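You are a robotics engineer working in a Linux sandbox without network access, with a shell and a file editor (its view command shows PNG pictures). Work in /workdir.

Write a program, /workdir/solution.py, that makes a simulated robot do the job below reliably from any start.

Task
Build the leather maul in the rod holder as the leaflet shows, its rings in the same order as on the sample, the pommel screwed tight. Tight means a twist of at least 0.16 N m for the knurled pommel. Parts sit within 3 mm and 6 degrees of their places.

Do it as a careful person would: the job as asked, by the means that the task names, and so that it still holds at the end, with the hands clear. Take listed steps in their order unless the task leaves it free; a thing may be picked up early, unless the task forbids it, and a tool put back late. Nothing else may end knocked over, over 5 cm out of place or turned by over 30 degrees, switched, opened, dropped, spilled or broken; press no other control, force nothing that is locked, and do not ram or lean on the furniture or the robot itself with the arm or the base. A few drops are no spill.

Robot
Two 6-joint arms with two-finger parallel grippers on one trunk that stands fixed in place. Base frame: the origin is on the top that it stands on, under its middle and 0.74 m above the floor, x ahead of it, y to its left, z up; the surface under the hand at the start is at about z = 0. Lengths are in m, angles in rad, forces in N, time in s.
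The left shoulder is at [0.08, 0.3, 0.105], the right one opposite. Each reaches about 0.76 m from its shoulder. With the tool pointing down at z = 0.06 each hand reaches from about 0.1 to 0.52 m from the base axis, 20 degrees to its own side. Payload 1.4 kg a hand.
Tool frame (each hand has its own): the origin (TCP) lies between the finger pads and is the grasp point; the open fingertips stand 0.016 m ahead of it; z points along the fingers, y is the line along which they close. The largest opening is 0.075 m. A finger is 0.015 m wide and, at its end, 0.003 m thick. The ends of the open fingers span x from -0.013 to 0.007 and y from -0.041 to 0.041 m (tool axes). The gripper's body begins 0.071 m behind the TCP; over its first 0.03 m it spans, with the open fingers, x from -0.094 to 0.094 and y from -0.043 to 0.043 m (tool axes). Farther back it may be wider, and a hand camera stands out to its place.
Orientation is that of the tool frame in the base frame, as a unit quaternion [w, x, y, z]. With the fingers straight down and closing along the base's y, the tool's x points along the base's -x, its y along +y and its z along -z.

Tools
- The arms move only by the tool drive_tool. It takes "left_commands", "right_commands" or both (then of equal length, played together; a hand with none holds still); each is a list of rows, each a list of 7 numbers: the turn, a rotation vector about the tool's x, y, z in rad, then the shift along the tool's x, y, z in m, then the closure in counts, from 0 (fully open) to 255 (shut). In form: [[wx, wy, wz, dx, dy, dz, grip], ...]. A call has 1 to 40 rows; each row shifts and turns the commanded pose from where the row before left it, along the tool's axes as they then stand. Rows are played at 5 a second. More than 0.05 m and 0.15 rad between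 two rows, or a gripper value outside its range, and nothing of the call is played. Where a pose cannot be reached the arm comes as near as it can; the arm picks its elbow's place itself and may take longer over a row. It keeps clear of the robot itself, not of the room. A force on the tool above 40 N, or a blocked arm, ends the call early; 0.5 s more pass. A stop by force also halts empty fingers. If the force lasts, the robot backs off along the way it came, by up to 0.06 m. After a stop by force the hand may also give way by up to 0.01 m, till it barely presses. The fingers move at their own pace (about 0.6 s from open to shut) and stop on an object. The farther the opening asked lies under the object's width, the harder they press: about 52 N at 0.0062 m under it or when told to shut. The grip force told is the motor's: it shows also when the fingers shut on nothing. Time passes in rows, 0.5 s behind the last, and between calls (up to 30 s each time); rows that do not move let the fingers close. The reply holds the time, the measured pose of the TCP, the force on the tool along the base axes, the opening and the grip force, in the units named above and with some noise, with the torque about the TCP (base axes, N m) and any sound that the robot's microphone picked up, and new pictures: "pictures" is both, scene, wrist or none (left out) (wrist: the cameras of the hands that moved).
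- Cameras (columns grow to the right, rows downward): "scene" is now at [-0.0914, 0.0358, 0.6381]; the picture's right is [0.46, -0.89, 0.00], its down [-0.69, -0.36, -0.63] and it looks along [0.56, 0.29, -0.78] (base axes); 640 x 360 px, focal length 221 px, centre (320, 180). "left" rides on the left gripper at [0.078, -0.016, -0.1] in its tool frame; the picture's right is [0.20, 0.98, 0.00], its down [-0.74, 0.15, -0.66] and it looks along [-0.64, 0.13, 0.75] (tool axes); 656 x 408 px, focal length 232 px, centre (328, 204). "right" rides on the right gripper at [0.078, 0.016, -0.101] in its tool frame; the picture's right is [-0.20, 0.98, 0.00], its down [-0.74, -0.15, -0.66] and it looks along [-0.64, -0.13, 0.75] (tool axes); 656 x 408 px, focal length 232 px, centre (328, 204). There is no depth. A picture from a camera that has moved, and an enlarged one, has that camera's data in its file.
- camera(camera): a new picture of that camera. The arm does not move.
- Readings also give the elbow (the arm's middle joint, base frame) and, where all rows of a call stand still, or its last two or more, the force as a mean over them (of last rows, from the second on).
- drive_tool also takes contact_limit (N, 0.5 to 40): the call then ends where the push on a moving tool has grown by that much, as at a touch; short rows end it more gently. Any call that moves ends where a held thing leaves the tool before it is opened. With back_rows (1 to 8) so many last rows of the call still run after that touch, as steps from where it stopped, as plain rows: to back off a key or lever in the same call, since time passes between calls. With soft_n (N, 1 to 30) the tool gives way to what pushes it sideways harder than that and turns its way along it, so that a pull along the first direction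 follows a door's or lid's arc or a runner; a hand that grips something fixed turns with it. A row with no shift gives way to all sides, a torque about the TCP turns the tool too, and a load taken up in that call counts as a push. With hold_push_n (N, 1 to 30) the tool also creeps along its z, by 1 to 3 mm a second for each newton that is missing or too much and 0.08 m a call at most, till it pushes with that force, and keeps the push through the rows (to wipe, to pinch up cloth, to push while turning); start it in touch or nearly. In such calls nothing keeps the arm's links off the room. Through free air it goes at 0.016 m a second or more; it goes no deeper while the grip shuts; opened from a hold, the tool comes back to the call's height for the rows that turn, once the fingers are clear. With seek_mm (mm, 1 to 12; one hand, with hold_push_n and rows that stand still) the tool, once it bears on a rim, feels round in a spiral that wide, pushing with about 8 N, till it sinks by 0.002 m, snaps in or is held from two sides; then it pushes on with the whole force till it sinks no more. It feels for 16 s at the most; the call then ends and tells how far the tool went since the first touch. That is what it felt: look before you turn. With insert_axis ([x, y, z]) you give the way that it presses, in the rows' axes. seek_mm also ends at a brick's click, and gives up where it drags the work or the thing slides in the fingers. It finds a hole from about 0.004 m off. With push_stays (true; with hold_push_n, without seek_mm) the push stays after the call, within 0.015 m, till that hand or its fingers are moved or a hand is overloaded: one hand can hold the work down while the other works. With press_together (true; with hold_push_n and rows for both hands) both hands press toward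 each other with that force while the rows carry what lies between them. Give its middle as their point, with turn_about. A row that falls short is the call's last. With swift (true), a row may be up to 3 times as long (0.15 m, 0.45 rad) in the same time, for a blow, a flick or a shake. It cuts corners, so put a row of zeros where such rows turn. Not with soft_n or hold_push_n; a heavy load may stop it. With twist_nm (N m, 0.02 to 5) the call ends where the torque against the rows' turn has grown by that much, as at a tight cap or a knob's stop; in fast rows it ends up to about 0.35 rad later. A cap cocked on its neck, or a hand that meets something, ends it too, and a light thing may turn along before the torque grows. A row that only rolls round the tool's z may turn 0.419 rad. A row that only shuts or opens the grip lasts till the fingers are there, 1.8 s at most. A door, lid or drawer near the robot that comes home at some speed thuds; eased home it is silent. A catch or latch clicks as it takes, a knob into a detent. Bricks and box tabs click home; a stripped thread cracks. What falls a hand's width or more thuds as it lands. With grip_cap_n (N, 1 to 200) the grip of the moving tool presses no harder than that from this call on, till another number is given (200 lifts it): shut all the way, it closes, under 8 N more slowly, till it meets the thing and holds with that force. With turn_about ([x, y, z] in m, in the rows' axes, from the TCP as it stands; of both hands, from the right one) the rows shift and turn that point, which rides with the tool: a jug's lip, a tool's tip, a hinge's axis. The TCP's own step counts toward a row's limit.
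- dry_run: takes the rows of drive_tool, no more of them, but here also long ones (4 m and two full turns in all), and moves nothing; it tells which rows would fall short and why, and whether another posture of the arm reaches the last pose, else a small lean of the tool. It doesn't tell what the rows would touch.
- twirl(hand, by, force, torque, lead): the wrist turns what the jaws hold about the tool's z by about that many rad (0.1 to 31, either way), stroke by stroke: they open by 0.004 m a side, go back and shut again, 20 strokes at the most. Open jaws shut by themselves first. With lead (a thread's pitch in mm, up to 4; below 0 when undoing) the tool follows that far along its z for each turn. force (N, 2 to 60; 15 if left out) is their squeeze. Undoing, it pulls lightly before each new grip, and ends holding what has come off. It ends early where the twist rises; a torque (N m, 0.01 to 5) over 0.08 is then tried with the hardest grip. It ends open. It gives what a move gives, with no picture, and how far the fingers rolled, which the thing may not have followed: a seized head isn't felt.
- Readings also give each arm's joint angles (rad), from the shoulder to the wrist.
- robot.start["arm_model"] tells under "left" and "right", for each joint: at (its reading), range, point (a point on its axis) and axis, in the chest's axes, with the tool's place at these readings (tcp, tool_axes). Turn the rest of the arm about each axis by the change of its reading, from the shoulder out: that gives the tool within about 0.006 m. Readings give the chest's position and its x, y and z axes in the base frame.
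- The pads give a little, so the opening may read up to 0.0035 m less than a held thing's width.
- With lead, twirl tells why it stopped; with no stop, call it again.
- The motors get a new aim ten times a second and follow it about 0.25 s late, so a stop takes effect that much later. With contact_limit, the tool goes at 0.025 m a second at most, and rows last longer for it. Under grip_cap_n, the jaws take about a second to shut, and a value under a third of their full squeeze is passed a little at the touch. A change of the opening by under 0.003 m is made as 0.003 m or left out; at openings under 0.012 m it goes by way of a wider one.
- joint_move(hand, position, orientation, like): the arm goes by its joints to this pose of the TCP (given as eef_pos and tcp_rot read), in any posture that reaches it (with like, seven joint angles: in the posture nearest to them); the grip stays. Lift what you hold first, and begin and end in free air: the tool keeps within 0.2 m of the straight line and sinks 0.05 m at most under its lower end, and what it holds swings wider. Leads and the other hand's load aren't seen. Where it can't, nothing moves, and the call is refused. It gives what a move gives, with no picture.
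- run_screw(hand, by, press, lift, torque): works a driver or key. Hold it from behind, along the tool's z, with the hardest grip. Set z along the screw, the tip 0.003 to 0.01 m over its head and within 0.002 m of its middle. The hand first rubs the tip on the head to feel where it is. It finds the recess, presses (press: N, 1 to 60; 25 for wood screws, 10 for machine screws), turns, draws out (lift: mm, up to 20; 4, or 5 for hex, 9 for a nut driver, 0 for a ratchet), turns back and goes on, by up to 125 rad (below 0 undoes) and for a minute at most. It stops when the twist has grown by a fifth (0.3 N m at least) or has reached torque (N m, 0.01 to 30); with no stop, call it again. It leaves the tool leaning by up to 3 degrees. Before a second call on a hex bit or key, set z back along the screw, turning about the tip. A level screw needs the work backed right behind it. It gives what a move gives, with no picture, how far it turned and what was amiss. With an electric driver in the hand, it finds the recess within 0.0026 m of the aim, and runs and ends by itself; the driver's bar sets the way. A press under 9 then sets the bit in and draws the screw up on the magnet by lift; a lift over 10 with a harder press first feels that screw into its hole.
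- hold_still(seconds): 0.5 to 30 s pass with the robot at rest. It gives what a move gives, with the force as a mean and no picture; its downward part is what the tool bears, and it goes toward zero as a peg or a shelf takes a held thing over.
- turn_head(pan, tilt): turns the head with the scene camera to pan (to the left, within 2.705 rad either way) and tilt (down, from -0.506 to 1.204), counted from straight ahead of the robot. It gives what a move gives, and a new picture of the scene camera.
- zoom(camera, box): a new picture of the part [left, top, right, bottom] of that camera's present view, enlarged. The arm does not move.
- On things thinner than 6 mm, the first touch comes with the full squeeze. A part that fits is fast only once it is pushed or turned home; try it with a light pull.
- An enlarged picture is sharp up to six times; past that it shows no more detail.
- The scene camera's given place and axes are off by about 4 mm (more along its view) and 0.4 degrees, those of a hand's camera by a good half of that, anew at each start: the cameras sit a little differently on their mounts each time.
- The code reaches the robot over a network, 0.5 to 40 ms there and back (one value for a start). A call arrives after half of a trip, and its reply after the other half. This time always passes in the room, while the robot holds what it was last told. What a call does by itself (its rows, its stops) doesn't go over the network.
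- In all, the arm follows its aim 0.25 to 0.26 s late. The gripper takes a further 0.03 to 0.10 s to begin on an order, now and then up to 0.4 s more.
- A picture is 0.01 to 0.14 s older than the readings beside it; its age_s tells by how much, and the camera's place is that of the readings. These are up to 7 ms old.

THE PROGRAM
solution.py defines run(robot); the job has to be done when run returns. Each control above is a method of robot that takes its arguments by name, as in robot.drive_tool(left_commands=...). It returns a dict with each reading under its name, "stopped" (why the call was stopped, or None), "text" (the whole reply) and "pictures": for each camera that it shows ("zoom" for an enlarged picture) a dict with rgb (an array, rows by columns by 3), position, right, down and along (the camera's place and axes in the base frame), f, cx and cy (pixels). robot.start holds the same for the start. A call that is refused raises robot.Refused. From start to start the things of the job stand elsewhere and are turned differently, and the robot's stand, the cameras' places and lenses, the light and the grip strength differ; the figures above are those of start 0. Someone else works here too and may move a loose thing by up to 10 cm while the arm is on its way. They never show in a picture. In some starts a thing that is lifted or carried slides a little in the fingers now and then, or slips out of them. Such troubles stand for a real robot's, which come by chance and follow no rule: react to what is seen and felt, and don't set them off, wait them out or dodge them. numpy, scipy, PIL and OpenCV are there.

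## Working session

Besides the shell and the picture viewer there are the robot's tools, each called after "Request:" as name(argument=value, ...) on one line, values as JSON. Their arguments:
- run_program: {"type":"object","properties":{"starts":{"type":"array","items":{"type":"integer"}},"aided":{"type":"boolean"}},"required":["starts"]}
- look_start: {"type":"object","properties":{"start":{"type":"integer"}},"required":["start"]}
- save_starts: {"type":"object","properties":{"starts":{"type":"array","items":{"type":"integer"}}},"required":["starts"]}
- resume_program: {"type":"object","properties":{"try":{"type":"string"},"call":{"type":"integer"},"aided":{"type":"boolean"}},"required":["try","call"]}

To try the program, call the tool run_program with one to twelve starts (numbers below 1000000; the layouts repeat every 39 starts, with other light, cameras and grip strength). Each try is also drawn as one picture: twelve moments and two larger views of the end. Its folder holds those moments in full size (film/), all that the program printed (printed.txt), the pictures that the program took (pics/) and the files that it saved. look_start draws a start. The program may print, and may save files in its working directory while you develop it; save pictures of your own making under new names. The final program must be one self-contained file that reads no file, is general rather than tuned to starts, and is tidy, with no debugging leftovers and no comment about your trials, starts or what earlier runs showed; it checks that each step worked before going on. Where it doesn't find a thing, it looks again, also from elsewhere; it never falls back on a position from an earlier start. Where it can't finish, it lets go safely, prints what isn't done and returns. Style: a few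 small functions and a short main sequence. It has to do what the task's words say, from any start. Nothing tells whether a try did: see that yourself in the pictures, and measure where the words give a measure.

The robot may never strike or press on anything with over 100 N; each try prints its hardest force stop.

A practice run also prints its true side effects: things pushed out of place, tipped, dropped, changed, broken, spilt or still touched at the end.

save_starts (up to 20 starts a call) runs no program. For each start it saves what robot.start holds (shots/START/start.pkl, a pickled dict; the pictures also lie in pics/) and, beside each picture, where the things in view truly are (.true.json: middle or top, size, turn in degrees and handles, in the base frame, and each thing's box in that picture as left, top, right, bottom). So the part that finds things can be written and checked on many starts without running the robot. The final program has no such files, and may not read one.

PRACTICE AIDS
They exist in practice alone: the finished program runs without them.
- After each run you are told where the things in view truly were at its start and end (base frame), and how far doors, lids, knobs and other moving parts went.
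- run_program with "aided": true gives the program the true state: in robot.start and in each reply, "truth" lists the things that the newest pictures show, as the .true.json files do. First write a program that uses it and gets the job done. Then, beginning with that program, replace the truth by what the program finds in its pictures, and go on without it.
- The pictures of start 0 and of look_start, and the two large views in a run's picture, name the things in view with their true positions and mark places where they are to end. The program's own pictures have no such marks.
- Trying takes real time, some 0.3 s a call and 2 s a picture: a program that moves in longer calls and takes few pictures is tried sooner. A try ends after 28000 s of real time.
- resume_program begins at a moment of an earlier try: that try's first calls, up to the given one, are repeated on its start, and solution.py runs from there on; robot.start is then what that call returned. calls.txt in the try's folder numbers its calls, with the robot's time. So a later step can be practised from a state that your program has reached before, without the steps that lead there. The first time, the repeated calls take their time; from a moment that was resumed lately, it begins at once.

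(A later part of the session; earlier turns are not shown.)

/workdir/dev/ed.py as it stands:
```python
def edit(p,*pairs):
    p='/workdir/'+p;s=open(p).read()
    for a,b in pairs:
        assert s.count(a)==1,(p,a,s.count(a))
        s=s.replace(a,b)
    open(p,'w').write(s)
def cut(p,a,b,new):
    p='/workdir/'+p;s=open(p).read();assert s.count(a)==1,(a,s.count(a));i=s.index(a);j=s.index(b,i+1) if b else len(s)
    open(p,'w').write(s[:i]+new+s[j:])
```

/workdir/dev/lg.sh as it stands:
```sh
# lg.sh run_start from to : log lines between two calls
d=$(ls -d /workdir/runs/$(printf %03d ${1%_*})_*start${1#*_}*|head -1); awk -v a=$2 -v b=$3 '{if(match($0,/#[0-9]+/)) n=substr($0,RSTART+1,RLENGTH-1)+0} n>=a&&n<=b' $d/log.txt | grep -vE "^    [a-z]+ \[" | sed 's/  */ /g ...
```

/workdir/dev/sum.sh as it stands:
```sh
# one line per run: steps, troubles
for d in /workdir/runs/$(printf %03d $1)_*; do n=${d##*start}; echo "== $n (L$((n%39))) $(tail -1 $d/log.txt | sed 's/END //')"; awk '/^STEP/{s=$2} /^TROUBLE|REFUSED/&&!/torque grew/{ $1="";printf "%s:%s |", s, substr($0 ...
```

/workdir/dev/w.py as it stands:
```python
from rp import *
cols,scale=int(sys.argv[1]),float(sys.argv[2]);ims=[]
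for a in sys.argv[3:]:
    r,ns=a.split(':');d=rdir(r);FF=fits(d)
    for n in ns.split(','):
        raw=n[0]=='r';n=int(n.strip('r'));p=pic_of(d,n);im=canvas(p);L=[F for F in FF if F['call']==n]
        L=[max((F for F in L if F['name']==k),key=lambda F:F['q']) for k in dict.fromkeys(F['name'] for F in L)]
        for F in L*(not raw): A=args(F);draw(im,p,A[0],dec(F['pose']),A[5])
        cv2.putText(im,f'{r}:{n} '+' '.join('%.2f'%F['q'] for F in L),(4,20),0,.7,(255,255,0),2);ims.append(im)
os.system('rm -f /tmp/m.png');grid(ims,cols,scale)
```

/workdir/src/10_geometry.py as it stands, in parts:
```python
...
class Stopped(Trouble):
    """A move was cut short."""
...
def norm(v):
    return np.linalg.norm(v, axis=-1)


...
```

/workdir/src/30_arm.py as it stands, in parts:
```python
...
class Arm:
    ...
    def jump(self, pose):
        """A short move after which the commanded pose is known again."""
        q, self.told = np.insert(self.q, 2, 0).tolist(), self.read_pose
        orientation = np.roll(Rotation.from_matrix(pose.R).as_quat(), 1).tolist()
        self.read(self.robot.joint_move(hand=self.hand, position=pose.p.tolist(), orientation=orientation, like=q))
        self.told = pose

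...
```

Request:
run_program(starts=[224,227,228,229,232,233,195,200])

```text
start 224: the program ran to its end; ended at 2146 s after 1760 calls; force stops 0; side effects: none; picture: runs/046_start224/film.png
truly, at the start (base frame, m): rod holder middle [0.31, -0.143, 0.016], turned -90.0 degrees; maul rod middle [0.162, 0.094, 0.114], turned 14.0 degrees; rawhide disc middle [0.315, 0.22, 0.017], turned 58.0 degrees; rawhide disc middle [0.069, 0.144, 0.008], turned -119.0 degrees; rawhide disc middle [0.254, 0.002, 0.017], turned -90.0 degrees; rawhide disc middle [0.449, 0.231, 0.014], turned -117.0 degrees; rawhide disc middle [0.329, 0.047, 0.017], turned -90.0 degrees; brass collar middle [0.489, 0.105, 0.005], turned -25.0 degrees; leather ring middle [0.472, -0.547, 0.005], turned 63.0 degrees; leather ring middle [0.456, -0.25, 0.005], turned 152.0 degrees; leather ring middle [0.35, -0.283, 0.014], turned -139.0 degrees; leather ring middle [0.31, -0.56, 0.005], turned -112.0 degrees; leather ring middle [0.261, -0.368, 0.014], turned 49.0 degrees; leather ring middle [0.506, -0.476, 0.005], turned -76.0 degrees; leather ring middle [0.151, -0.489, 0.005], turned -69.0 degrees; leather ring middle [0.438, -0.076, 0.005], turned 67.0 degrees
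truly, at the end (base frame, m): rod holder middle [0.31, -0.143, 0.016], turned -90.0 degrees; rawhide disc middle [0.31, -0.143, 0.045], turned 29.0 degrees; rawhide disc middle [0.31, -0.142, 0.093], turned 149.0 degrees; rawhide disc middle [0.31, -0.143, 0.077], turned -128.0 degrees; rawhide disc middle [0.31, -0.143, 0.109], turned 148.0 degrees; rawhide disc middle [0.31, -0.143, 0.061], turned -106.0 degrees; brass collar middle [0.31, -0.143, 0.121], turned -40.0 degrees; leather ring middle [0.31, -0.143, 0.152], turned 91.0 degrees; leather ring middle [0.31, -0.143, 0.141], turned 163.0 degrees; leather ring middle [0.31, -0.143, 0.131], turned -113.0 degrees; leather ring middle [0.31, -0.143, 0.162], turned -51.0 degrees; leather ring middle [0.31, -0.143, 0.183], turned 140.0 degrees; leather ring middle [0.31, -0.143, 0.172], turned -62.0 degrees; leather ring middle [0.31, -0.143, 0.193], turned -21.0 degrees; leather ring middle [0.31, -0.143, 0.204], turned 9.0 degrees; leather ring middle [0.31, -0.143, 0.214], turned 139.0 degrees
Setback: the rawhide disc is not where it was.
Setback: the pommel is out of reach.
Setback: a pose is out of reach.
Setback: the pommel neither sinks nor comes tight.
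Setback: the pommel neither sinks nor comes tight.
Setback: the pommel neither sinks nor comes tight.
Setback: the pommel neither sinks nor comes tight.
Setback: the pommel neither sinks nor comes tight.
Setback: the pommel neither sinks nor comes tight.
Setback: the pommel neither sinks nor comes tight.
Setback: the pommel neither sinks nor comes tight.
Setback: the pommel neither sinks nor comes tight.
Not done: 19 of 19 parts are in place, and the pommel is not tight.

start 227: the program ran to its end; ended at 1646 s after 1365 calls; force stops 0; side effects: none; picture: runs/046_start227/film.png
truly, at the start (base frame, m): rod holder middle [0.31, 0.207, 0.016], turned -90.0 degrees; maul rod middle [0.45, 0.586, 0.114], turned 145.0 degrees; rawhide disc middle [0.271, 0.539, 0.017], turned 33.0 degrees; rawhide disc middle [0.254, 0.352, 0.017], turned -90.0 degrees; rawhide disc middle [0.1, 0.46, 0.008], turned -8.0 degrees; rawhide disc middle [0.329, 0.397, 0.017], turned -90.0 degrees; brass collar middle [0.413, 0.435, 0.014], turned 5.0 degrees; leather ring middle [0.395, 0.019, 0.014], turned -126.0 degrees; leather ring middle [0.261, 0.095, 0.014], turned 133.0 degrees; leather ring middle [0.275, 0.037, 0.014], turned 26.0 degrees; leather ring middle [0.463, 0.013, 0.005], turned 96.0 degrees; leather ring middle [0.324, -0.194, 0.005], turned -43.0 degrees; leather ring middle [0.218, -0.204, 0.005], turned -159.0 degrees; leather ring middle [0.18, -0.111, 0.005], turned 167.0 degrees; leather ring middle [0.432, -0.135, 0.014], turned -145.0 degrees; leather ring middle [0.161, -0.016, 0.005], turned 2.0 degrees
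truly, at the end (base frame, m): rod holder middle [0.31, 0.207, 0.016], turned -90.0 degrees; maul rod middle [0.31, 0.207, 0.135], turned 86.0 degrees; rawhide disc middle [0.311, 0.207, 0.045], turned -15.0 degrees; rawhide disc middle [0.31, 0.207, 0.077], turned -145.0 degrees; rawhide disc middle [0.31, 0.208, 0.093], turned -130.0 degrees; rawhide disc middle [0.31, 0.208, 0.109], turned -78.0 degrees; rawhide disc middle [0.311, 0.207, 0.061], turned -128.0 degrees; brass collar middle [0.31, 0.208, 0.121], turned -56.0 degrees; leather ring middle [0.31, 0.208, 0.204], turned -132.0 degrees; leather ring middle [0.31, 0.208, 0.214], turned 177.0 degrees; leather ring middle [0.31, 0.208, 0.152], turned 91.0 degrees; leather ring middle [0.31, 0.208, 0.162], turned 80.0 degrees; leather ring middle [0.31, 0.208, 0.172], turned 8.0 degrees; leather ring middle [0.31, 0.208, 0.183], turned -104.0 degrees; leather ring middle [0.31, 0.208, 0.193], turned -129.0 degrees; leather ring middle [0.31, 0.208, 0.131], turned -139.0 degrees
Setback: the rawhide disc is not in the fingers.
Setback: the leather ring is not where it was.
Setback: the pommel neither sinks nor comes tight.
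Setback: the pommel neither sinks nor comes tight.
Setback: the pommel neither sinks nor comes tight.
The maul is built and its pommel is tight.

start 228: the program ran to its end; ended at 2582 s after 2118 calls; force stops 0; side effects: none; picture: runs/046_start228/film.png
truly, at the start (base frame, m): rod holder middle [0.31, 0.157, 0.016], turned -90.0 degrees; maul rod middle [0.413, 0.425, 0.123], turned -55.0 degrees; rawhide disc middle [0.275, 0.575, 0.008], turned -83.0 degrees; rawhide disc middle [0.496, 0.602, 0.008], turned -52.0 degrees; rawhide disc middle [0.254, 0.302, 0.017], turned -90.0 degrees; rawhide disc middle [0.329, 0.437, 0.017], turned -90.0 degrees; rawhide disc middle [0.329, 0.347, 0.017], turned -90.0 degrees; leather ring middle [0.366, -0.171, 0.014], turned -111.0 degrees; leather ring middle [0.391, -0.08, 0.014], turned 73.0 degrees; leather ring middle [0.165, 0.084, 0.005], turned 152.0 degrees; leather ring middle [0.429, -0.254, 0.005], turned 125.0 degrees; leather ring middle [0.29, -0.172, 0.014], turned 6.0 degrees; leather ring middle [0.452, -0.025, 0.01], turned 104.0 degrees; leather ring middle [0.324, -0.254, 0.005], turned 95.0 degrees; leather ring middle [0.234, 0.019, 0.014], turned -138.0 degrees; leather ring middle [0.358, -0.005, 0.014], turned 145.0 degrees
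truly, at the end (base frame, m): rod holder middle [0.31, 0.157, 0.016], turned -90.0 degrees; maul rod middle [0.31, 0.157, 0.135], turned -33.0 degrees; rawhide disc middle [0.31, 0.156, 0.061], turned -158.0 degrees; rawhide disc middle [0.31, 0.156, 0.045], turned -101.0 degrees; rawhide disc middle [0.31, 0.158, 0.109], turned -153.0 degrees; rawhide disc middle [0.31, 0.158, 0.093], turned -115.0 degrees; rawhide disc middle [0.31, 0.158, 0.077], turned -142.0 degrees; brass collar middle [0.31, 0.158, 0.121], turned -172.0 degrees; leather ring middle [0.31, 0.158, 0.131], turned -107.0 degrees; leather ring middle [0.31, 0.158, 0.204], turned 168.0 degrees; leather ring middle [0.31, 0.158, 0.193], turned -160.0 degrees; leather ring middle [0.31, 0.158, 0.172], turned 28.0 degrees; leather ring middle [0.31, 0.158, 0.183], turned 140.0 degrees; leather ring middle [0.31, 0.158, 0.162], turned 138.0 degrees; leather ring middle [0.31, 0.158, 0.152], turned -97.0 degrees; leather ring middle [0.31, 0.158, 0.214], turned 144.0 degrees
Setback: the pommel neither sinks nor comes tight.
Setback: the pommel neither sinks nor comes tight.
Setback: the pommel neither sinks nor comes tight.
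Setback: the pommel neither sinks nor comes tight.
Setback: the pommel neither sinks nor comes tight.
Setback: the pommel neither sinks nor comes tight.
Setback: the pommel neither sinks nor comes tight.
Setback: the pommel neither sinks nor comes tight.
Setback: the pommel neither sinks nor comes tight.
Setback: the pommel neither sinks nor comes tight.
Setback: the pommel neither sinks nor comes tight.
Setback: the pommel neither sinks nor comes tight.
Not done: 19 of 19 parts are in place, and the pommel is not tight.

start 229: the program ran to its end; ended at 2189 s after 1803 calls; force stops 0; side effects: none; picture: runs/046_start229/film.png
truly, at the start (base frame, m): rod holder middle [0.31, 0.207, 0.016], turned -90.0 degrees; maul rod middle [0.297, 0.478, 0.123], turned -172.0 degrees; rawhide disc middle [0.422, 0.66, 0.008], turned 143.0 degrees; rawhide disc middle [0.193, 0.47, 0.013], turned 2.0 degrees; rawhide disc middle [0.254, 0.352, 0.017], turned -90.0 degrees; rawhide disc middle [0.278, 0.575, 0.017], turned -72.0 degrees; rawhide disc middle [0.329, 0.397, 0.017], turned -90.0 degrees; brass collar middle [0.433, 0.425, 0.014], turned -119.0 degrees; leather ring middle [0.437, 0.168, 0.005], turned -75.0 degrees; leather ring middle [0.348, -0.213, 0.005], turned -60.0 degrees; leather ring middle [0.256, 0.048, 0.014], turned -78.0 degrees; leather ring middle [0.153, 0.084, 0.005], turned 169.0 degrees; leather ring middle [0.35, 0.066, 0.014], turned -141.0 degrees; leather ring middle [0.446, 0.054, 0.012], turned -157.0 degrees; leather ring middle [0.496, -0.094, 0.005], turned -106.0 degrees; leather ring middle [0.225, -0.109, 0.014], turned 113.0 degrees
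truly, at the end (base frame, m): rod holder middle [0.31, 0.207, 0.016], turned -90.0 degrees; maul rod middle [0.31, 0.207, 0.135], turned 146.0 degrees; rawhide disc middle [0.31, 0.207, 0.061], turned 99.0 degrees; rawhide disc middle [0.31, 0.207, 0.109], turned -17.0 degrees; rawhide disc middle [0.31, 0.208, 0.093], turned -154.0 degrees; rawhide disc middle [0.31, 0.207, 0.045], turned -83.0 degrees; rawhide disc middle [0.31, 0.207, 0.077], turned -119.0 degrees; brass collar middle [0.309, 0.207, 0.121], turned -177.0 degrees; leather ring middle [0.31, 0.207, 0.225], turned -22.0 degrees; leather ring middle [0.31, 0.207, 0.214], turned -48.0 degrees; leather ring middle [0.31, 0.207, 0.204], turned -41.0 degrees; leather ring middle [0.31, 0.207, 0.193], turned -103.0 degrees; leather ring middle [0.31, 0.207, 0.172], turned -135.0 degrees; leather ring middle [0.31, 0.207, 0.183], turned -167.0 degrees; leather ring middle [0.31, 0.207, 0.162], turned -90.0 degrees; leather ring middle [0.31, 0.207, 0.131], turned 168.0 degrees
Setback: the rod cannot be brought to its place in this grip.
Setback: the rawhide disc is not where it was.
Setback: the pommel neither sinks nor comes tight.
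Setback: the pommel neither sinks nor comes tight.
Setback: the pommel neither sinks nor comes tight.
Setback: the pommel neither sinks nor comes tight.
Setback: the pommel neither sinks nor comes tight.
Setback: the pommel neither sinks nor comes tight.
Setback: the pommel neither sinks nor comes tight.
Setback: the pommel neither sinks nor comes tight.
Setback: the pommel neither sinks nor comes tight.
Setback: the pommel neither sinks nor comes tight.
Not done: 19 of 19 parts are in place, and the pommel is not tight.

start 232: the program ran to its end; ended at 2328 s after 1982 calls; force stops 0; side effects: none; picture: runs/046_start232/film.png
truly, at the start (base frame, m): rod holder middle [0.31, 0.157, 0.016], turned -90.0 degrees; maul rod middle [0.436, 0.545, 0.114], turned -16.0 degrees; rawhide disc middle [0.224, 0.509, 0.017], turned -124.0 degrees; rawhide disc middle [0.254, 0.392, 0.017], turned -90.0 degrees; rawhide disc middle [0.254, 0.302, 0.017], turned -90.0 degrees; rawhide disc middle [0.311, 0.619, 0.008], turned 47.0 degrees; rawhide disc middle [0.329, 0.347, 0.017], turned -90.0 degrees; brass collar middle [0.332, 0.477, 0.014], turned 170.0 degrees; leather ring middle [0.278, -0.244, 0.005], turned 167.0 degrees; leather ring middle [0.146, 0.118, 0.005], turned -90.0 degrees; leather ring middle [0.477, -0.224, 0.005], turned 65.0 degrees; leather ring middle [0.333, -0.012, 0.014], turned 130.0 degrees; leather ring middle [0.462, 0.205, 0.005], turned -64.0 degrees; leather ring middle [0.088, -0.157, 0.005], turned -42.0 degrees; leather ring middle [0.367, -0.101, 0.014], turned -3.0 degrees; leather ring middle [0.503, -0.102, 0.005], turned -44.0 degrees
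truly, at the end (base frame, m): rod holder middle [0.31, 0.157, 0.016], turned -90.0 degrees; maul rod middle [0.31, 0.157, 0.135], turned -91.0 degrees; rawhide disc middle [0.31, 0.158, 0.109], turned -123.0 degrees; rawhide disc middle [0.31, 0.158, 0.077], turned 166.0 degrees; rawhide disc middle [0.31, 0.158, 0.093], turned -149.0 degrees; rawhide disc middle [0.31, 0.157, 0.045], turned 1.0 degrees; rawhide disc middle [0.31, 0.157, 0.061], turned -112.0 degrees; brass collar middle [0.31, 0.158, 0.121], turned 111.0 degrees; leather ring middle [0.31, 0.157, 0.204], turned -134.0 degrees; leather ring middle [0.311, 0.157, 0.141], turned -97.0 degrees; leather ring middle [0.31, 0.157, 0.225], turned 157.0 degrees; leather ring middle [0.31, 0.157, 0.193], turned 136.0 degrees; leather ring middle [0.31, 0.157, 0.183], turned -30.0 degrees; leather ring middle [0.31, 0.157, 0.172], turned 35.0 degrees; leather ring middle [0.31, 0.157, 0.162], turned 30.0 degrees; leather ring middle [0.31, 0.157, 0.152], turned -44.0 degrees
Setback: the leather ring is not where it was.
Setback: the pommel neither sinks nor comes tight.
Setback: the pommel neither sinks nor comes tight.
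Setback: the pommel neither sinks nor comes tight.
Setback: the pommel neither sinks nor comes tight.
Setback: the pommel neither sinks nor comes tight.
Setback: the pommel neither sinks nor comes tight.
Setback: the pommel neither sinks nor comes tight.
Setback: the pommel neither sinks nor comes tight.
Setback: the pommel neither sinks nor comes tight.
Setback: the pommel neither sinks nor comes tight.
Setback: the pommel neither sinks nor comes tight.
Not done: 19 of 19 parts are in place, and the pommel is not tight.

start 233: the program ran to its end; ended at 2641 s after 2146 calls; force stops 0; side effects: none; picture: runs/046_start233/film.png
truly, at the start (base frame, m): rod holder middle [0.31, 0.107, 0.016], turned -90.0 degrees; maul rod middle [0.469, 0.419, 0.114], turned -81.0 degrees; rawhide disc middle [0.302, 0.475, 0.017], turned -122.0 degrees; rawhide disc middle [0.458, 0.548, 0.008], turned -68.0 degrees; rawhide disc middle [0.254, 0.252, 0.017], turned -90.0 degrees; rawhide disc middle [0.329, 0.387, 0.017], turned -90.0 degrees; rawhide disc middle [0.329, 0.297, 0.017], turned -90.0 degrees; leather ring middle [0.195, -0.213, 0.005], turned 102.0 degrees; leather ring middle [0.232, -0.057, 0.014], turned 41.0 degrees; leather ring middle [0.397, -0.28, 0.005], turned -150.0 degrees; leather ring middle [0.167, -0.035, 0.005], turned 86.0 degrees; leather ring middle [0.325, -0.321, 0.005], turned -57.0 degrees; leather ring middle [0.379, -0.124, 0.014], turned -103.0 degrees; leather ring middle [0.507, -0.309, 0.005], turned 156.0 degrees; leather ring middle [0.46, 0.054, 0.005], turned 145.0 degrees; leather ring middle [0.239, -0.298, 0.005], turned 130.0 degrees
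truly, at the end (base frame, m): rod holder middle [0.31, 0.107, 0.016], turned -90.0 degrees; maul rod middle [0.31, 0.107, 0.135], turned -94.0 degrees; rawhide disc middle [0.31, 0.107, 0.045], turned 155.0 degrees; rawhide disc middle [0.31, 0.107, 0.061], turned -133.0 degrees; rawhide disc middle [0.311, 0.107, 0.109], turned -168.0 degrees; rawhide disc middle [0.31, 0.108, 0.077], turned -129.0 degrees; rawhide disc middle [0.31, 0.108, 0.093], turned -140.0 degrees; brass collar middle [0.311, 0.107, 0.121], turned -178.0 degrees; leather ring middle [0.31, 0.108, 0.204], turned 83.0 degrees; leather ring middle [0.31, 0.108, 0.141], turned 59.0 degrees; leather ring middle [0.31, 0.108, 0.225], turned 150.0 degrees; leather ring middle [0.31, 0.107, 0.162], turned 107.0 degrees; leather ring middle [0.31, 0.108, 0.183], turned -33.0 degrees; leather ring middle [0.31, 0.108, 0.172], turned -96.0 degrees; leather ring middle [0.31, 0.108, 0.193], turned -164.0 degrees; leather ring middle [0.31, 0.107, 0.131], turned 167.0 degrees
Setback: the pommel neither sinks nor comes tight.
Setback: the pommel neither sinks nor comes tight.
Setback: the pommel neither sinks nor comes tight.
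Setback: the pommel neither sinks nor comes tight.
Setback: the pommel neither sinks nor comes tight.
Setback: the pommel neither sinks nor comes tight.
Setback: the pommel neither sinks nor comes tight.
Setback: the pommel neither sinks nor comes tight.
Setback: the pommel neither sinks nor comes tight.
Setback: the pommel neither sinks nor comes tight.
Setback: the pommel neither sinks nor comes tight.
Setback: the pommel neither sinks nor comes tight.
Not done: 19 of 19 parts are in place, and the pommel is not tight.

start 195: the program ran to its end; ended at 2586 s after 2133 calls; force stops 0; side effects: none; picture: runs/046_start195/film.png
truly, at the start (base frame, m): rod holder middle [0.26, 0.207, 0.016], turned -90.0 degrees; maul rod middle [0.406, 0.553, 0.114], turned 74.0 degrees; rawhide disc middle [0.306, 0.688, 0.008], turned -53.0 degrees; rawhide disc middle [0.179, 0.488, 0.017], turned 72.0 degrees; rawhide disc middle [0.204, 0.352, 0.017], turned -90.0 degrees; rawhide disc middle [0.368, 0.43, 0.017], turned -68.0 degrees; rawhide disc middle [0.279, 0.397, 0.017], turned -90.0 degrees; brass collar middle [0.405, 0.668, 0.005], turned 9.0 degrees; leather ring middle [0.351, 0.021, 0.014], turned -107.0 degrees; leather ring middle [0.371, -0.204, 0.005], turned 164.0 degrees; leather ring middle [0.401, 0.201, 0.005], turned 174.0 degrees; leather ring middle [0.087, 0.013, 0.005], turned -20.0 degrees; leather ring middle [0.261, 0.109, 0.014], turned -169.0 degrees; leather ring middle [0.256, 0.041, 0.014], turned -61.0 degrees; leather ring middle [0.183, 0.072, 0.014], turned -146.0 degrees; leather ring middle [0.415, -0.026, 0.01], turned 170.0 degrees
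truly, at the end (base frame, m): rod holder middle [0.26, 0.207, 0.016], turned -90.0 degrees; maul rod middle [0.26, 0.207, 0.135], turned 30.0 degrees; rawhide disc middle [0.26, 0.207, 0.045], turned -100.0 degrees; rawhide disc middle [0.261, 0.206, 0.093], turned 40.0 degrees; rawhide disc middle [0.26, 0.207, 0.109], turned -77.0 degrees; rawhide disc middle [0.26, 0.207, 0.061], turned -140.0 degrees; rawhide disc middle [0.26, 0.207, 0.077], turned -119.0 degrees; brass collar middle [0.26, 0.207, 0.121], turned -39.0 degrees; leather ring middle [0.261, 0.207, 0.131], turned -148.0 degrees; leather ring middle [0.261, 0.207, 0.214], turned -167.0 degrees; leather ring middle [0.261, 0.207, 0.204], turned -175.0 degrees; leather ring middle [0.261, 0.207, 0.193], turned 76.0 degrees; leather ring middle [0.26, 0.206, 0.183], turned 137.0 degrees; leather ring middle [0.26, 0.206, 0.172], turned -95.0 degrees; leather ring middle [0.26, 0.206, 0.162], turned -149.0 degrees; leather ring middle [0.26, 0.206, 0.152], turned 137.0 degrees
Setback: the leather ring is not where it was.
Setback: the pommel neither sinks nor comes tight.
Setback: the pommel neither sinks nor comes tight.
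Setback: the pommel neither sinks nor comes tight.
Setback: the pommel neither sinks nor comes tight.
Setback: the pommel neither sinks nor comes tight.
Setback: the pommel neither sinks nor comes tight.
Setback: the pommel neither sinks nor comes tight.
Setback: the pommel neither sinks nor comes tight.
Setback: the pommel neither sinks nor comes tight.
Setback: the pommel neither sinks nor comes tight.
Setback: the pommel neither sinks nor comes tight.
Not done: 19 of 19 parts are in place, and the pommel is not tight.

start 200: the program ran to its end; ended at 2424 s after 1963 calls; force stops 0; side effects: none; picture: runs/046_start200/film.png
truly, at the start (base frame, m): rod holder middle [0.26, 0.207, 0.016], turned -90.0 degrees; maul rod middle [0.258, 0.532, 0.123], turned 156.0 degrees; rawhide disc middle [0.174, 0.64, 0.008], turned -51.0 degrees; rawhide disc middle [0.134, 0.494, 0.008], turned -56.0 degrees; rawhide disc middle [0.204, 0.352, 0.017], turned -90.0 degrees; rawhide disc middle [0.412, 0.478, 0.013], turned 144.0 degrees; rawhide disc middle [0.279, 0.397, 0.017], turned -90.0 degrees; brass collar middle [0.379, 0.624, 0.005], turned -128.0 degrees; leather ring middle [0.092, 0.048, 0.005], turned 19.0 degrees; leather ring middle [0.319, -0.041, 0.014], turned 85.0 degrees; leather ring middle [0.242, -0.211, 0.005], turned 93.0 degrees; leather ring middle [0.371, 0.144, 0.005], turned 135.0 degrees; leather ring middle [0.151, -0.103, 0.005], turned -142.0 degrees; leather ring middle [0.102, 0.128, 0.005], turned 147.0 degrees; leather ring middle [0.219, 0.107, 0.012], turned -19.0 degrees; leather ring middle [0.111, -0.033, 0.005], turned 85.0 degrees
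truly, at the end (base frame, m): rod holder middle [0.26, 0.207, 0.016], turned -90.0 degrees; maul rod middle [0.26, 0.207, 0.135], turned 86.0 degrees; rawhide disc middle [0.26, 0.207, 0.045], turned -115.0 degrees; rawhide disc middle [0.259, 0.207, 0.093], turned -105.0 degrees; rawhide disc middle [0.259, 0.207, 0.109], turned -81.0 degrees; rawhide disc middle [0.26, 0.207, 0.061], turned 108.0 degrees; rawhide disc middle [0.26, 0.207, 0.077], turned -125.0 degrees; brass collar middle [0.259, 0.207, 0.121], turned 90.0 degrees; leather ring middle [0.26, 0.207, 0.214], turned 107.0 degrees; leather ring middle [0.26, 0.207, 0.225], turned 102.0 degrees; leather ring middle [0.26, 0.208, 0.162], turned -168.0 degrees; leather ring middle [0.26, 0.207, 0.172], turned -179.0 degrees; leather ring middle [0.26, 0.208, 0.183], turned 122.0 degrees; leather ring middle [0.26, 0.208, 0.193], turned -1.0 degrees; leather ring middle [0.26, 0.207, 0.152], turned 159.0 degrees; leather ring middle [0.26, 0.207, 0.141], turned -87.0 degrees
Setback: the rod cannot be brought to its place in this grip.
Setback: stopped in row 5 (left hand): the held thing left the tool; the commanded pose is now the measured one.
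Setback: the pommel neither sinks nor comes tight.
Setback: the pommel neither sinks nor comes tight.
Setback: the pommel neither sinks nor comes tight.
Setback: the pommel neither sinks nor comes tight.
Setback: the pommel neither sinks nor comes tight.
Setback: the pommel neither sinks nor comes tight.
Setback: the pommel neither sinks nor comes tight.
Setback: the pommel neither sinks nor comes tight.
Setback: the pommel neither sinks nor comes tight.
Setback: the pommel neither sinks nor comes tight.
Not done: 19 of 19 parts are in place, and the pommel is not tight.
```

```bash
cd /workdir; for s in 224 227 228 229 232 233 195 200; do echo "$s torque stops: $(grep -c 'NOTE.*torque grew' runs/046_start$s/log.txt)  raised: $(grep -c 'TROUBLE.*torque grew' runs/046_start$s/log.txt)  gap at first stops: $(grep -A8 'NOTE.*torque grew' runs/046_start$s/log.txt | grep -o 'gap [-0-9.]*' | head -6 | cut -c5- | tr '\n' ' ') last: $(grep -o 'gap [-0-9.]*' runs/046_start$s/log.txt | tail -1)"; done; sed -n '/def drive/,/def sweep/p' src/30_arm.py; sh dev/sum.sh 46 | sed 's/tighten: #[0-9]* pommel neither sinks nor comes tight |//g'; grep -c leant runs/046*/log.txt
```

```text
224 torque stops: 101  raised: 0  gap at first stops: 1.25 1.15 1.16 1.11 1.13 1.22  last: gap 1.17
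227 torque stops: 37  raised: 2  gap at first stops: 1.51 2.21 1.49 1.40 2.03 1.39  last: gap 2.49
228 torque stops: 142  raised: 0  gap at first stops: 2.80 2.79 2.74 2.80 2.82 2.73  last: gap 1.22
229 torque stops: 109  raised: 0  gap at first stops: -1.52 1.07 1.07 1.05 1.02 -1.57  last: gap 1.24
232 torque stops: 125  raised: 0  gap at first stops: 1.46 1.42 1.40 1.44 1.48 1.31  last: gap 1.07
233 torque stops: 149  raised: 0  gap at first stops: 0.94 2.65 1.06 0.97 -1.54 -1.67  last: gap 2.37
195 torque stops: 128  raised: 0  gap at first stops: 0.68 0.60 -1.97 1.04 0.53 0.68  last: gap 1.11
200 torque stops: 101  raised: 1  gap at first stops: 2.32 2.26 2.25 2.09 2.11 2.07  last: gap 2.40
    def drive(self, poses, step=.045, **options):
        """Moves straight from pose to pose, as the robot reads them."""
        rows = []
        for pose in poses:
            shift, spin = pose.p - self.told.p, turn_vector(self.told.R.T @ pose.R)
            count = int(max(norm(shift) / step, norm(spin) / min(3.1 * step + .06, .14))) + 1
            for k in range(count):
                row = np.r_[spin, shift @ self.told.R @ turn(spin * k / count)] / count
                rows.append([*row.tolist(), round(255 * (1 - self.opening / WIDEST))])
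            self.told = pose
        for first in range(0, len(rows), 40):
            self.read(self.robot.drive_tool(**{self.hand + "_commands": rows[first:first + 40]}, **options))
            reason = self.reply["stopped"] or "out of reach" in self.reply["text"] and "a pose is out of reach"
            miss = norm(self.told.p - self.read_pose.p) if first + 40 >= len(rows) else np.inf
            if reason and "blocked" in reason and miss < .035:
                self.jump(self.told)
            elif reason:
                self.jump(self.read_pose)
                if self.reply["stopped"] or miss > .012:
                    raise Stopped(reason)

    def sweep(self, start, goal):
== 195 (L0) #2133 sim 2586 real 10125
8: #347 ring is not where it was |
== 200 (L5) #1963 sim 2424 real 8949
0: #88 rod in fingers ? |0: #90 rod cannot be brought to its place in this grip |6: #330 row 5 (left hand): held thing left |
== 224 (L29) #1760 sim 2146 real 8188
1: #69 disc is not where it was |18: #701 pommel is out of reach |18: #726 a pose is out of reach |
== 227 (L32) #1365 sim 1646 real 6154
4: #175 disc is not in fingers |4: #176 disc is not in fingers |4: #178 disc is not in fingers |13: #616 ring is not where it was |
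== 228 (L33) #2118 sim 2582 real 11017
4: #155 disc lies otherwise than it seemed |
== 229 (L34) #1803 sim 2189 real 9253
0: #35 rod cannot be brought to its place in this grip |0: #36 rod cannot be brought to its place in this grip |1: #89 disc is not where it was |
== 232 (L37) #1982 sim 2328 real 10019
11: #432 ring is not where it was |
== 233 (L38) #2146 sim 2641 real 10669

runs/046_start195/log.txt:0
runs/046_start200/log.txt:0
runs/046_start224/log.txt:0
runs/046_start227/log.txt:1
runs/046_start228/log.txt:0
runs/046_start229/log.txt:0
runs/046_start232/log.txt:0
runs/046_start233/log.txt:0
```

```bash
cd /workdir/dev && python - <<'E'
from ed import edit
edit('src/30_arm.py',("""            reason = self.reply["stopped"] or "out of reach" in self.reply["text"] and "a pose is out of reach"
            miss = norm(self.told.p - self.read_pose.p) if first + 40 >= len(rows) else np.inf
            if reason and "blocked" in reason and miss < .035:
                self.jump(self.told)
            elif reason:
                self.jump(self.read_pose)
                if self.reply["stopped"] or miss > .012:
                    raise Stopped(reason)
""","""            stopped, short = self.reply["stopped"], "out of reach" in self.reply["text"]
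            miss = norm(self.told.p - self.read_pose.p) if first + 40 >= len(rows) else np.inf
            if stopped and "blocked" in stopped and miss < .035:
                self.jump(self.told)
            elif stopped or short:
                self.jump(self.read_pose)
                if stopped or miss > .012:
                    raise Stopped(stopped or "a pose is out of reach")
"""))
E
cd ..; grep leant runs/046_start227/log.txt; sh dev/lg.sh 46_227 162 192 140; echo ----; sh dev/lg.sh 46_229 22 50 130
```

```text
  NOTE #835 drive_tool ['the left forearm leant on something, up to 4 N']
 NOTE #162 drive_tool ['heard: thud']
 jaws #162 0.075
 glide #163 [-1.44 0.82 0.15] [0.6 1.4 0.3] [-0.05 -0.04 -0.07]
 fit #164 s landed disc q0.61 d [0.24 -0.45 0.83] tilt 0.0
 landed #164 True
STEP 4 rawhide disc None #164 sim 221 real 426
 NOTE #165 dry_run ['every row is in reach']
 PICK left [259.27 357.55 9.] lean 40 heading 45 [4.75 0. 18.82]
 travel #166 left [251.83 350.58 82.14] [1.46 0.95 -0.68]
 fit #167 l locate disc q0.78 d [0.6 0.86 1.18] tilt 0.0
 learn #167 left miss [-0.6 -0.86 -1.18] 0.0 -> [-0.48 -0.79 -0.92] [-0.3 0. 0.2 -1.5 0.2 -2.2] [-1. 1.]
 glide #168 [0.79 0.5 -1.48] [1.2 -0.8 0.5] [0.03 0.06 0.03]
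 fit #169 l locate disc q0.76 d [0.01 0.08 -0.11] tilt 0.0
 glide #170 [1.26 -0.21 -0.53] [0.8 -3.6 0.9] [0.0 0.01 0.04]
 nudge #171 [0.12 0.32 -1.15]
 glide #172 [-0.09 -0.57 -1.87] [1.2 2.2 0.6] [-0.03 0.04 -0.04]
 jaws #173 0.0552
 NOTE #174 drive_tool ['stopped in row 6 (left hand): the held thing left the tool; the commanded pose is now the measured one']
 glide #175 [-1.55 -0.21 -2.22] [-0.2 0.1 0.4] [-0.03 0.02 0.04]
TROUBLE #175 the rawhide disc is not in the fingers
PRINT Setback: the rawhide disc is not in the fingers.
TROUBLE #176 the rawhide disc is not in the fingers
 travel #177 left [202.62 623.88 73.18] [3.19 -1.21 -0.7]
TROUBLE #178 the rawhide disc is not in the fingers
 glide #179 [-0.35 0.57 -0.96] [0.3 0.1 -0.8] [-0.01 -0.01 -0.05]
 nudge #179 [-0.4 0.52 -2.99]
 press #181 [206.77 624.25 18.31]
 jaws #182 0.075
 glide #183 [-0.79 0.84 1.38] [-0.3 -1.7 -1.4] [0.04 -0.03 0.0]
 travel #184 left [313.59 259.16 591.85] [2.61 1.1 -3.45]
 travel #185 right [310.35 -251.16 596.29] [2.63 -1.03 -1.76]
 fit #186 s landed disc q0.60 d [0.25 -0.47 -15.17] tilt 0.0
 landed #186 False
----
 travel #22 right [277.26 111.31 146.72] [-1.8 2.95 -2.95]
 fit #23 r calibrate holder q0.78 d [-9.54 2.69 1.18] tilt 1.1
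 fit #23 r calibrate holder q0.78 d [-7.74 22.06 11.42] tilt 1.1
 fit #23 r calibrate holder q0.78 d [12.38 0.77 0.97] tilt 1.1
 fit #23 r calibrate holder q0.78 d [-11.33 -16.7 -9.06] tilt 1.1
 fit #23 r calibrate holder q0.78 d [-31.45 4.59 1.4] tilt 1.1
 learn #23 right miss [9.54 -2.66 -1.19] 1.1 -> [4.22 -2.25 -0.12] [0.5 -0.7 1.2 1.9 -0.1 -0.7] [-2. -4.]
STEP 0 rod None #23 sim 56 real 125
 PICK left [287.52 469.16 9.] lean 62 heading 15 [61.81 0. 36.86]
 travel #24 left [223.58 450.48 111.98] [0.64 0.27 1.35]
 fit #25 l locate rod q0.74 d [9.89 1.3 -0.01] tilt 1.7
 learn #25 left miss [-9.89 -1.3 0.01] 1.7 -> [-4.98 -2.58 -0.06] [0.9 -0.9 0.3 1. -0.2 -2.2] [-7. -4.]
 glide #26 [-0.5 2. 3.78] [-0.2 2.7 0.4] [-0.04 -0.01 -0.05]
 fit #27 l locate rod q0.61 d [-0.44 -0.45 2.13] tilt 0.1
 glide #28 [-0.95 1.18 1.86] [0.2 0.2 -0.3] [-0.05 0.0 0.05]
 nudge #31 [-0.07 -0.1 -0.73]
 glide #32 [0.46 -0.47 2.31] [0.6 1.6 -0.2] [-0.01 -0.03 0.02]
 jaws #33 0.0094
 glide #34 [0.33 1.55 2.71] [-0.7 -0.3 -3.5] [0.02 -0.04 -0.01]
 fit #35 l see_held rod q0.60 d [-0.15 0.35 5.42] tilt 0.3
 fit #35 l see_held rod q0.69 d [-0.4 0.27 5.47] tilt 0.3
 fit #35 l see_held rod q0.61 d [-0.12 0.36 5.42] tilt 0.3
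 fit #35 l see_held rod q0.65 d [-0.15 0.35 5.42] tilt 0.3
 fit #35 l see_held rod q0.69 d [-0.43 0.25 5.47] tilt 0.3
TROUBLE #35 the rod cannot be brought to its place in this grip
 fit #36 l see_held rod q0.69 d [-0.02 -0.02 0.11] tilt 0.0
 fit #36 l see_held rod q0.62 d [0.33 0.08 0.04] tilt 0.1
 fit #36 l see_held rod q0.69 d [-0.02 -0.04 0.11] tilt 0.0
 fit #36 l see_held rod q0.69 d [-0.02 -0.02 0.11] tilt 0.0
 fit #36 l see_held rod q0.63 d [0.12 0.01 0.09] tilt 0.0
TROUBLE #36 the rod cannot be brought to its place in this grip
PRINT Setback: the rod cannot be brought to its place in this grip.
 fit #37 l see_held rod q0.69 d [-0.02 -0.03 0.02] tilt 0.0
 fit #37 l see_held rod q0.62 d [0.29 0.07 -0.04] tilt 0.1
 fit #37 l see_held rod q0.69 d [0.04 -0.02 0.01] tilt 0.0
 fit #37 l see_held rod q0.69 d [-0.02 -0.03 0.02] tilt 0.0
 fit #37 l see_held rod q0.69 d [0.03 -0.01 0.01] tilt 0.0
 travel #38 left [118.35 654.49 116.63] [-0.05 3.14 4.65]
 fit #39 l see_held rod q0.63 d [0.72 0.36 -0.35] tilt 0.1
 fit #39 l see_held rod q0.58 d [0.88 0.59 -0.42] tilt 0.1
 fit #39 l see_held rod q0.63 d [0.81 0.43 -0.37] tilt 0.1
 fit #39 l see_held rod q0.63 d [0.73 0.37 -0.35] tilt 0.1
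 fit #39 l see_held rod q0.63 d [0.69 0.37 -0.36] tilt 0.1
 glide #40 [0.13 1.49 1.11] [-0.3 -1.8 -1.5] [-0.09 0.05 0.08]
 nudge #40 [0.45 1.93 -0.87]
 press #42 [117.95 663.03 71.8]
 jaws #43 0.0354
 glide #44 [1.46 -2.6 -1.82] [-0.3 0.6 -0.3] [0.03 0.05 0.03]
 travel #45 left [304.43 246.92 580.16] [1.71 1.12 1.04]
 travel #46 right [313.93 -258.54 573.92] [4.23 0.25 -2.29]
 fit #47 s landed rod q0.24 d [-1.32 2.55 -13.17] tilt 0.0
 landed #47 False
```

```bash
cd /workdir; sh dev/lg.sh 46_200 22 110 130 | grep -vE "^ (glide|nudge)" ; echo ----; sh dev/lg.sh 46_224 698 745 130 | grep -v "^ fit"; grep -o "pommel \[[^;]*" runs/046_start224/log.txt | uniq -c
```

```text
 travel #22 right [270.77 97.63 108.6] [-1.02 1.28 5.58]
 fit #23 r calibrate holder q0.74 d [-5.26 0.7 1.78] tilt 0.2
 fit #23 r calibrate holder q0.74 d [-4.12 16.92 16.55] tilt 0.2
 fit #23 r calibrate holder q0.74 d [16.69 -0.76 1.64] tilt 0.2
 fit #23 r calibrate holder q0.73 d [-6.41 -15.57 -12.99] tilt 0.2
 fit #23 r calibrate holder q0.74 d [-27.21 2.14 1.91] tilt 0.2
 learn #23 right miss [5.26 -0.71 -1.78] 0.2 -> [2.77 -0.2 -0.79] [-0.8 0.7 0.2 0.7 1. -0.3] [1. 1.]
STEP 0 rod None #23 sim 58 real 127
 travel #24 right [325.35 -260.01 578.6] [2.83 -1.93 -0.5]
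 PICK left [265.28 538.22 9.] lean 62 heading 45 [54.74 0. 33.11]
 travel #25 left [221.99 493.13 107.27] [-3.58 -0.79 -1.68]
 fit #26 l locate rod q0.79 d [-9.57 4.4 3.76] tilt 1.4
 learn #26 left miss [9.57 -4.4 -3.76] 1.4 -> [3.01 -0.16 -1.56] [0.1 0.2 0.1 0.4 0.3 0.8] [5. 2.]
 fit #28 l locate rod q0.69 d [-0.7 -0.81 0.81] tilt 0.2
 jaws #33 0.0095
 fit #35 l see_held rod q0.55 d [-1.43 -1.77 2.57] tilt 0.4
 fit #35 l see_held rod q0.61 d [-1.56 -1.79 2.59] tilt 0.4
 fit #35 l see_held rod q0.55 d [-1.55 -1.98 2.62] tilt 0.4
 fit #35 l see_held rod q0.58 d [-1.47 -1.8 2.58] tilt 0.4
 fit #35 l see_held rod q0.62 d [-1.56 -1.82 2.6] tilt 0.4
 travel #36 left [235.24 4.82 117.1] [3.54 -3.96 8.14]
 fit #37 l see_held rod q0.66 d [-0.15 0.9 -0.02] tilt 0.2
 fit #37 l see_held rod q0.61 d [0.44 0.44 -0.17] tilt 0.1
 fit #37 l see_held rod q0.66 d [0.28 0.55 -0.13] tilt 0.1
 fit #37 l see_held rod q0.66 d [-0.18 0.91 -0.01] tilt 0.2
 fit #37 l see_held rod q0.66 d [-0.13 0.9 -0.02] tilt 0.2
 press #40 [239.96 -7.21 73.05]
 jaws #41 0.0353
 PICK right [240. 0. 9.] lean 62 heading 30 [54.74 0. 33.11]
 travel #43 left [323.16 260.54 584.1] [1.98 -1.36 -1.14]
 travel #44 right [180.19 -32.22 101.61] [3.2 -0.45 4.13]
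 fit #45 r locate rod q0.78 d [1.64 -8.26 1.21] tilt 0.2
 learn #45 right miss [-1.64 8.26 -1.21] 0.2 -> [-1.12 6.02 -0.92] [-0.8 0.7 0.3 0.7 0.9 -0.1] [1. 3.]
 fit #47 r locate rod q0.68 d [-2.44 0.38 0.21] tilt 0.3
 jaws #52 0.0095
 fit #54 r see_held rod q0.66 d [0.31 -0.4 1.48] tilt 0.3
 fit #54 r see_held rod q0.71 d [0.13 -0.45 1.52] tilt 0.3
 fit #54 r see_held rod q0.67 d [0.4 -0.35 1.47] tilt 0.3
 fit #54 r see_held rod q0.71 d [0.04 -0.46 1.53] tilt 0.3
 fit #54 r see_held rod q0.71 d [-0.01 -0.49 1.54] tilt 0.3
 travel #55 right [269.94 203.29 139.79] [-2. 3.32 -1.46]
 fit #56 r see_held rod q0.75 d [-0.38 -0.23 0.07] tilt 0.2
 fit #56 r see_held rod q0.64 d [-0.44 0.23 -0.03] tilt 0.2
 fit #56 r see_held rod q0.74 d [-0.38 -0.19 0.05] tilt 0.2
 fit #56 r see_held rod q0.74 d [-0.38 -0.24 0.07] tilt 0.2
 fit #56 r see_held rod q0.75 d [-0.39 -0.22 0.07] tilt 0.2
 fit #58 r see_held rod q0.68 d [0.27 -0.22 -0.06] tilt 0.2
 fit #58 r look holder q0.62 d [-1.46 3.19 2.39] tilt 2.6
 look #58 miss [10.97 -26.96 14.03] held [53.67 -0.18 31.87]
 fit #60 r see_held rod q0.67 d [-0.14 0.18 -0.1] tilt 0.2
 fit #60 r look holder q0.57 d [-0.02 0.75 0.9] tilt 1.3
 look #60 miss [8.35 -27.46 0.92] held [53.66 -0.09 32.1]
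 fit #62 r see_held rod q0.68 d [-0.03 -0.41 0.32] tilt 0.2
 fit #62 r look holder q0.64 d [2.26 -2.49 -2.22] tilt 0.6
 look #62 miss [-6.45 -0.15 13.84] held [53.55 0.04 31.61]
 fit #68 r see_held rod q0.68 d [0.16 -0.65 -0.04] tilt 0.2
 fit #68 r look holder q0.55 d [-2.61 -0.44 0.11] tilt 0.3
 look #68 miss [2.46 0.3 3.6] held [53.88 0.06 31.03]
 fit #74 r see_held rod q0.64 d [-0.07 0.26 0.2] tilt 0.2
 fit #74 r look holder q0.44 d [0.01 -0.71 1.42] tilt 0.7
 look #74 miss [-1.49 1.46 -0.37] held [53.58 0.05 31.18]
 fit #80 r see_held rod q0.69 d [-0.16 -0.13 -0.21] tilt 0.1
 fit #80 r look holder q0.54 d [-0.41 -0.2 -0.18] tilt 0.3
 look #80 miss [-0.29 0.54 3.77] held [53.81 0.24 31.2]
 fit #83 r see_held rod q0.70 d [0.32 -0.16 0.46] tilt 0.1
 fit #83 r look holder q0.53 d [0.26 0.31 0.2] tilt 0.2
 look #83 miss [0.06 -0.75 2.86] held [53.51 -0.03 30.78]
 fit #88 r see_held rod q0.29 d [-4.44 -1.5 -1.75] tilt 1.1
TROUBLE #88 the rod in the fingers cannot be made out
 fit #90 r see_held rod q0.25 d [0.54 -1.82 0.19] tilt 0.9
 fit #90 r see_held rod q0.61 d [1.44 -5.25 -16.45] tilt 0.4
 fit #90 r see_held rod q0.67 d [1.49 -5.59 -16.35] tilt 0.5
 fit #90 r see_held rod q0.67 d [1.49 -5.66 -16.34] tilt 0.5
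 fit #90 r see_held rod q0.67 d [1.46 -5.56 -16.37] tilt 0.5
TROUBLE #90 the rod cannot be brought to its place in this grip
PRINT Setback: the rod cannot be brought to its place in this grip.
 fit #91 r see_held rod q0.69 d [-0.08 -0.02 0.19] tilt 0.1
 fit #91 r see_held rod q0.61 d [-0.13 0.43 0.06] tilt 0.1
 fit #91 r see_held rod q0.68 d [-0.11 0.18 0.12] tilt 0.0
 fit #91 r see_held rod q0.69 d [-0.06 -0.16 0.23] tilt 0.2
 fit #91 r see_held rod q0.67 d [-0.05 -0.2 0.24] tilt 0.2
 travel #92 right [421.42 -301.91 129.09] [0.66 0.8 3.66]
 fit #93 r see_held rod q0.76 d [-0.24 -0.35 -0.38] tilt 0.1
 fit #93 r see_held rod q0.69 d [0.09 -0.58 -0.48] tilt 0.2
 fit #93 r see_held rod q0.76 d [-0.25 -0.35 -0.37] tilt 0.1
 fit #93 r see_held rod q0.76 d [-0.24 -0.35 -0.38] tilt 0.1
 fit #93 r see_held rod q0.76 d [-0.23 -0.34 -0.38] tilt 0.1
 press #96 [428.04 -298.72 76.68]
 jaws #97 0.0358
 travel #99 right [325.63 -262.64 579.38] [2.64 2.65 -1.2]
 fit #100 s landed rod q0.33 d [-3.42 5.81 -13.4] tilt 0.0
 landed #100 False
 survey #109 ['black' 'red' 'black' 'brown' 'tan' 'tan' 'brown' 'black' 'red' 'black'] 
STEP 0 rod None #109 sim 172 real 338
 PICK right [441.1 -294.23 0.] lean 62 heading 15 [54.74 0. 33.11]
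 travel #110 right [376.43 -313.8 93.09] [1.92 2.13 3.79]
----
 glide #698 [-0.1 0. 1.01] [-0.7 0.2 -0.9] [0.05 -0.05 0.01]
 landed #699 True
STEP 18 pommel None #699 sim 818 real 1629
 travel #700 left [308.81 256.77 593.22] [2.71 -2.01 -2.06]
 travel #701 right [332.05 -259.64 578.93] [3.35 0.15 -2.25]
TROUBLE #701 the pommel is out of reach
PRINT Setback: the pommel is out of reach.
 landed #702 False
 survey #711 ['black' 'red' 'black' 'brown' 'tan' 'tan' 'brown' 'black' 'red' 'black'] 
STEP 18 pommel None #711 sim 829 real 1648
 NOTE #712 dry_run ["right hand would fall short: row 8 (row 8: the arm would meet the robot's body; short by 0.004 m and 0.017 ra
 NOTE #713 dry_run ['every row is in reach']
 PICK right [142.29 -299.29 0.] lean 38 heading 150 [-6.85 0. 23.54]
 NOTE #714 drive_tool ["right hand out of reach approached as far as the arm can: row 26 (row 26: the arm would meet the robot's b
 travel #715 right [151.21 -304.77 76.83] [-1.06 0.89 0.93]
 learn #716 right miss [3.38 0.89 4.66] 1.2 -> [2.94 0.47 4.16] [0.3 0.6 -0.1 1.3 1. -2.9] [10. -1.]
 glide #717 [1.35 -1.06 -1.21] [-1.8 0.8 0.4] [0.04 -0.04 0.0]
 glide #719 [0.52 -0.92 -2.13] [-1.7 -0.4 3.3] [-0.1 -0.56 -0.15]
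 nudge #722 [0.57 -0.3 -5.23]
 glide #723 [0.48 -1.35 -10.95] [-2.6 -1.9 11.5] [-0.43 -1.33 -0.24]
 jaws #724 0.0346
 NOTE #725 drive_tool ["right hand out of reach approached as far as the arm can: row 4 (row 4: the arm would meet the robot's bod
TROUBLE #726 a pose is out of reach
PRINT Setback: a pose is out of reach.
 travel #728 right [289.92 -575.33 86.53] [3.48 1.33 0.21]
 glide #730 [0.52 0.6 -0.65] [0.5 1.1 -1.9] [-0.08 0.04 0.01]
 nudge #731 [1.46 2.33 0.43]
 press #733 [293.55 -578.48 27.01]
 jaws #734 0.0617
 glide #735 [0.59 -2.74 5.44] [0.5 -1.4 -0.9] [0.0 0.03 -0.02]
 travel #736 right [332.85 -256.38 577.29] [2.8 -2.91 -0.77]
 landed #737 False
      1 pommel [ 142 -299    0] 0.71
      1 pommel [ 142 -299    0] 0.69
      1 pommel [ 142 -299    0] 0.58
      1 pommel [ 302 -578    0] 0.55
```

```bash
cd /workdir; sh dev/lg.sh 46_227 822 842 150 | grep -v "^ fit"; sh dev/lg.sh 46_224 713 729 330 | grep -E "fit|NOTE"; cd dev; python w.py 3 .65 46_224:716,718,727 46_227:r836,r837,r833
```

```text
 glide #822 [-0.29 -0.89 -1.24] [0.8 -0.1 0.3] [0.0 0.02 0.0]
 push #823 0.0073890948221610915
 glide #824 [-0.59 -0.46 0.91] [-0.3 -0.6 -1.7] [-0.02 -0.04 -0.04]
 jaws #825 0.0561
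 glide #826 [-1.38 -0.54 2.17] [0.4 1.2 -0.5] [-0.05 -0.03 0.0]
 landed #827 True
STEP 18 pommel None #827 sim 908 real 1755
 PICK left [520.79 -78.22 0.] lean 45 heading -75 [6.41 0. 20.24]
 travel #828 left [515.12 -69.71 72.47] [3.12 0.9 1.39]
 learn #829 left miss [1.26 2.51 3.88] 1.2 -> [0.92 2.31 3.2] [-0.2 0.1 0.2 -1.4 0.2 -2.9] [-1. 1.]
 glide #830 [1.91 -1.57 -0.67] [-3.3 2.7 -0.2] [0.02 0.02 0.02]
 glide #832 [-1.04 -0.82 -6.66] [-3.7 2.2 0.2] [-0.1 0.02 0.01]
 NOTE #835 drive_tool ['the left forearm leant on something up to 4 N']
 nudge #835 [0.42 -0.88 -1.96]
 glide #836 [-1.05 -1.35 -2.75] [4.9 -4.1 3.0] [0.16 -0.05 0.01]
 jaws #837 0.0347
 glide #838 [2.22 -2.38 16.78] [-2.4 2.0 -4.3] [-0.05 -0.05 -0.05]
 travel #839 left [308.04 214.97 307.04] [2.89 -1.83 0.78]
 look #841 miss [-6.24 2.42 44.59] held [3.9 0.67 21.83]
 glide #842 [1.79 -2.01 2.19] [-0.2 1.0 -0.7] [-0.03 0.05 -0.01]
 NOTE #713 dry_run ['every row is in reach']
 NOTE #714 drive_tool ["right hand out of reach approached as far as the arm can: row 26 (row 26: the arm would meet the robot's body; short by 0.003 m and 0.017 rad)"]
 fit #716 r locate pommel q0.92 d [-3.38 -0.89 -4.66] tilt 1.2
 fit #718 r locate pommel q0.91 d [0.29 -0.38 1.39] tilt 0.2
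 NOTE #725 drive_tool ["right hand out of reach approached as far as the arm can: row 4 (row 4: the arm would meet the robot's body; short by 0.01 m and 0.0 rad)"]
 fit #727 r see_held pommel q0.93 d [0.77 -0.86 -9.04] tilt 0.3
 fit #729 r see_held pommel q0.95 d [-0.33 0.69 0.18] tilt 0.6Traceback (most recent call last):
  File "/workdir/dev/w.py", line 6, in <module>
    raw=n[0]=='r';n=int(n.strip('r'));p=pic_of(d,n);im=canvas(p);L=[F for F in FF if F['call']==n]
                                        ~~~~~~^^^^^
  File "/workdir/dev/rp.py", line 19, in pic_of
    p=loadpic(picmap(d)[call])
              ~~~~~~~~~^^^^^^
KeyError: 836
```

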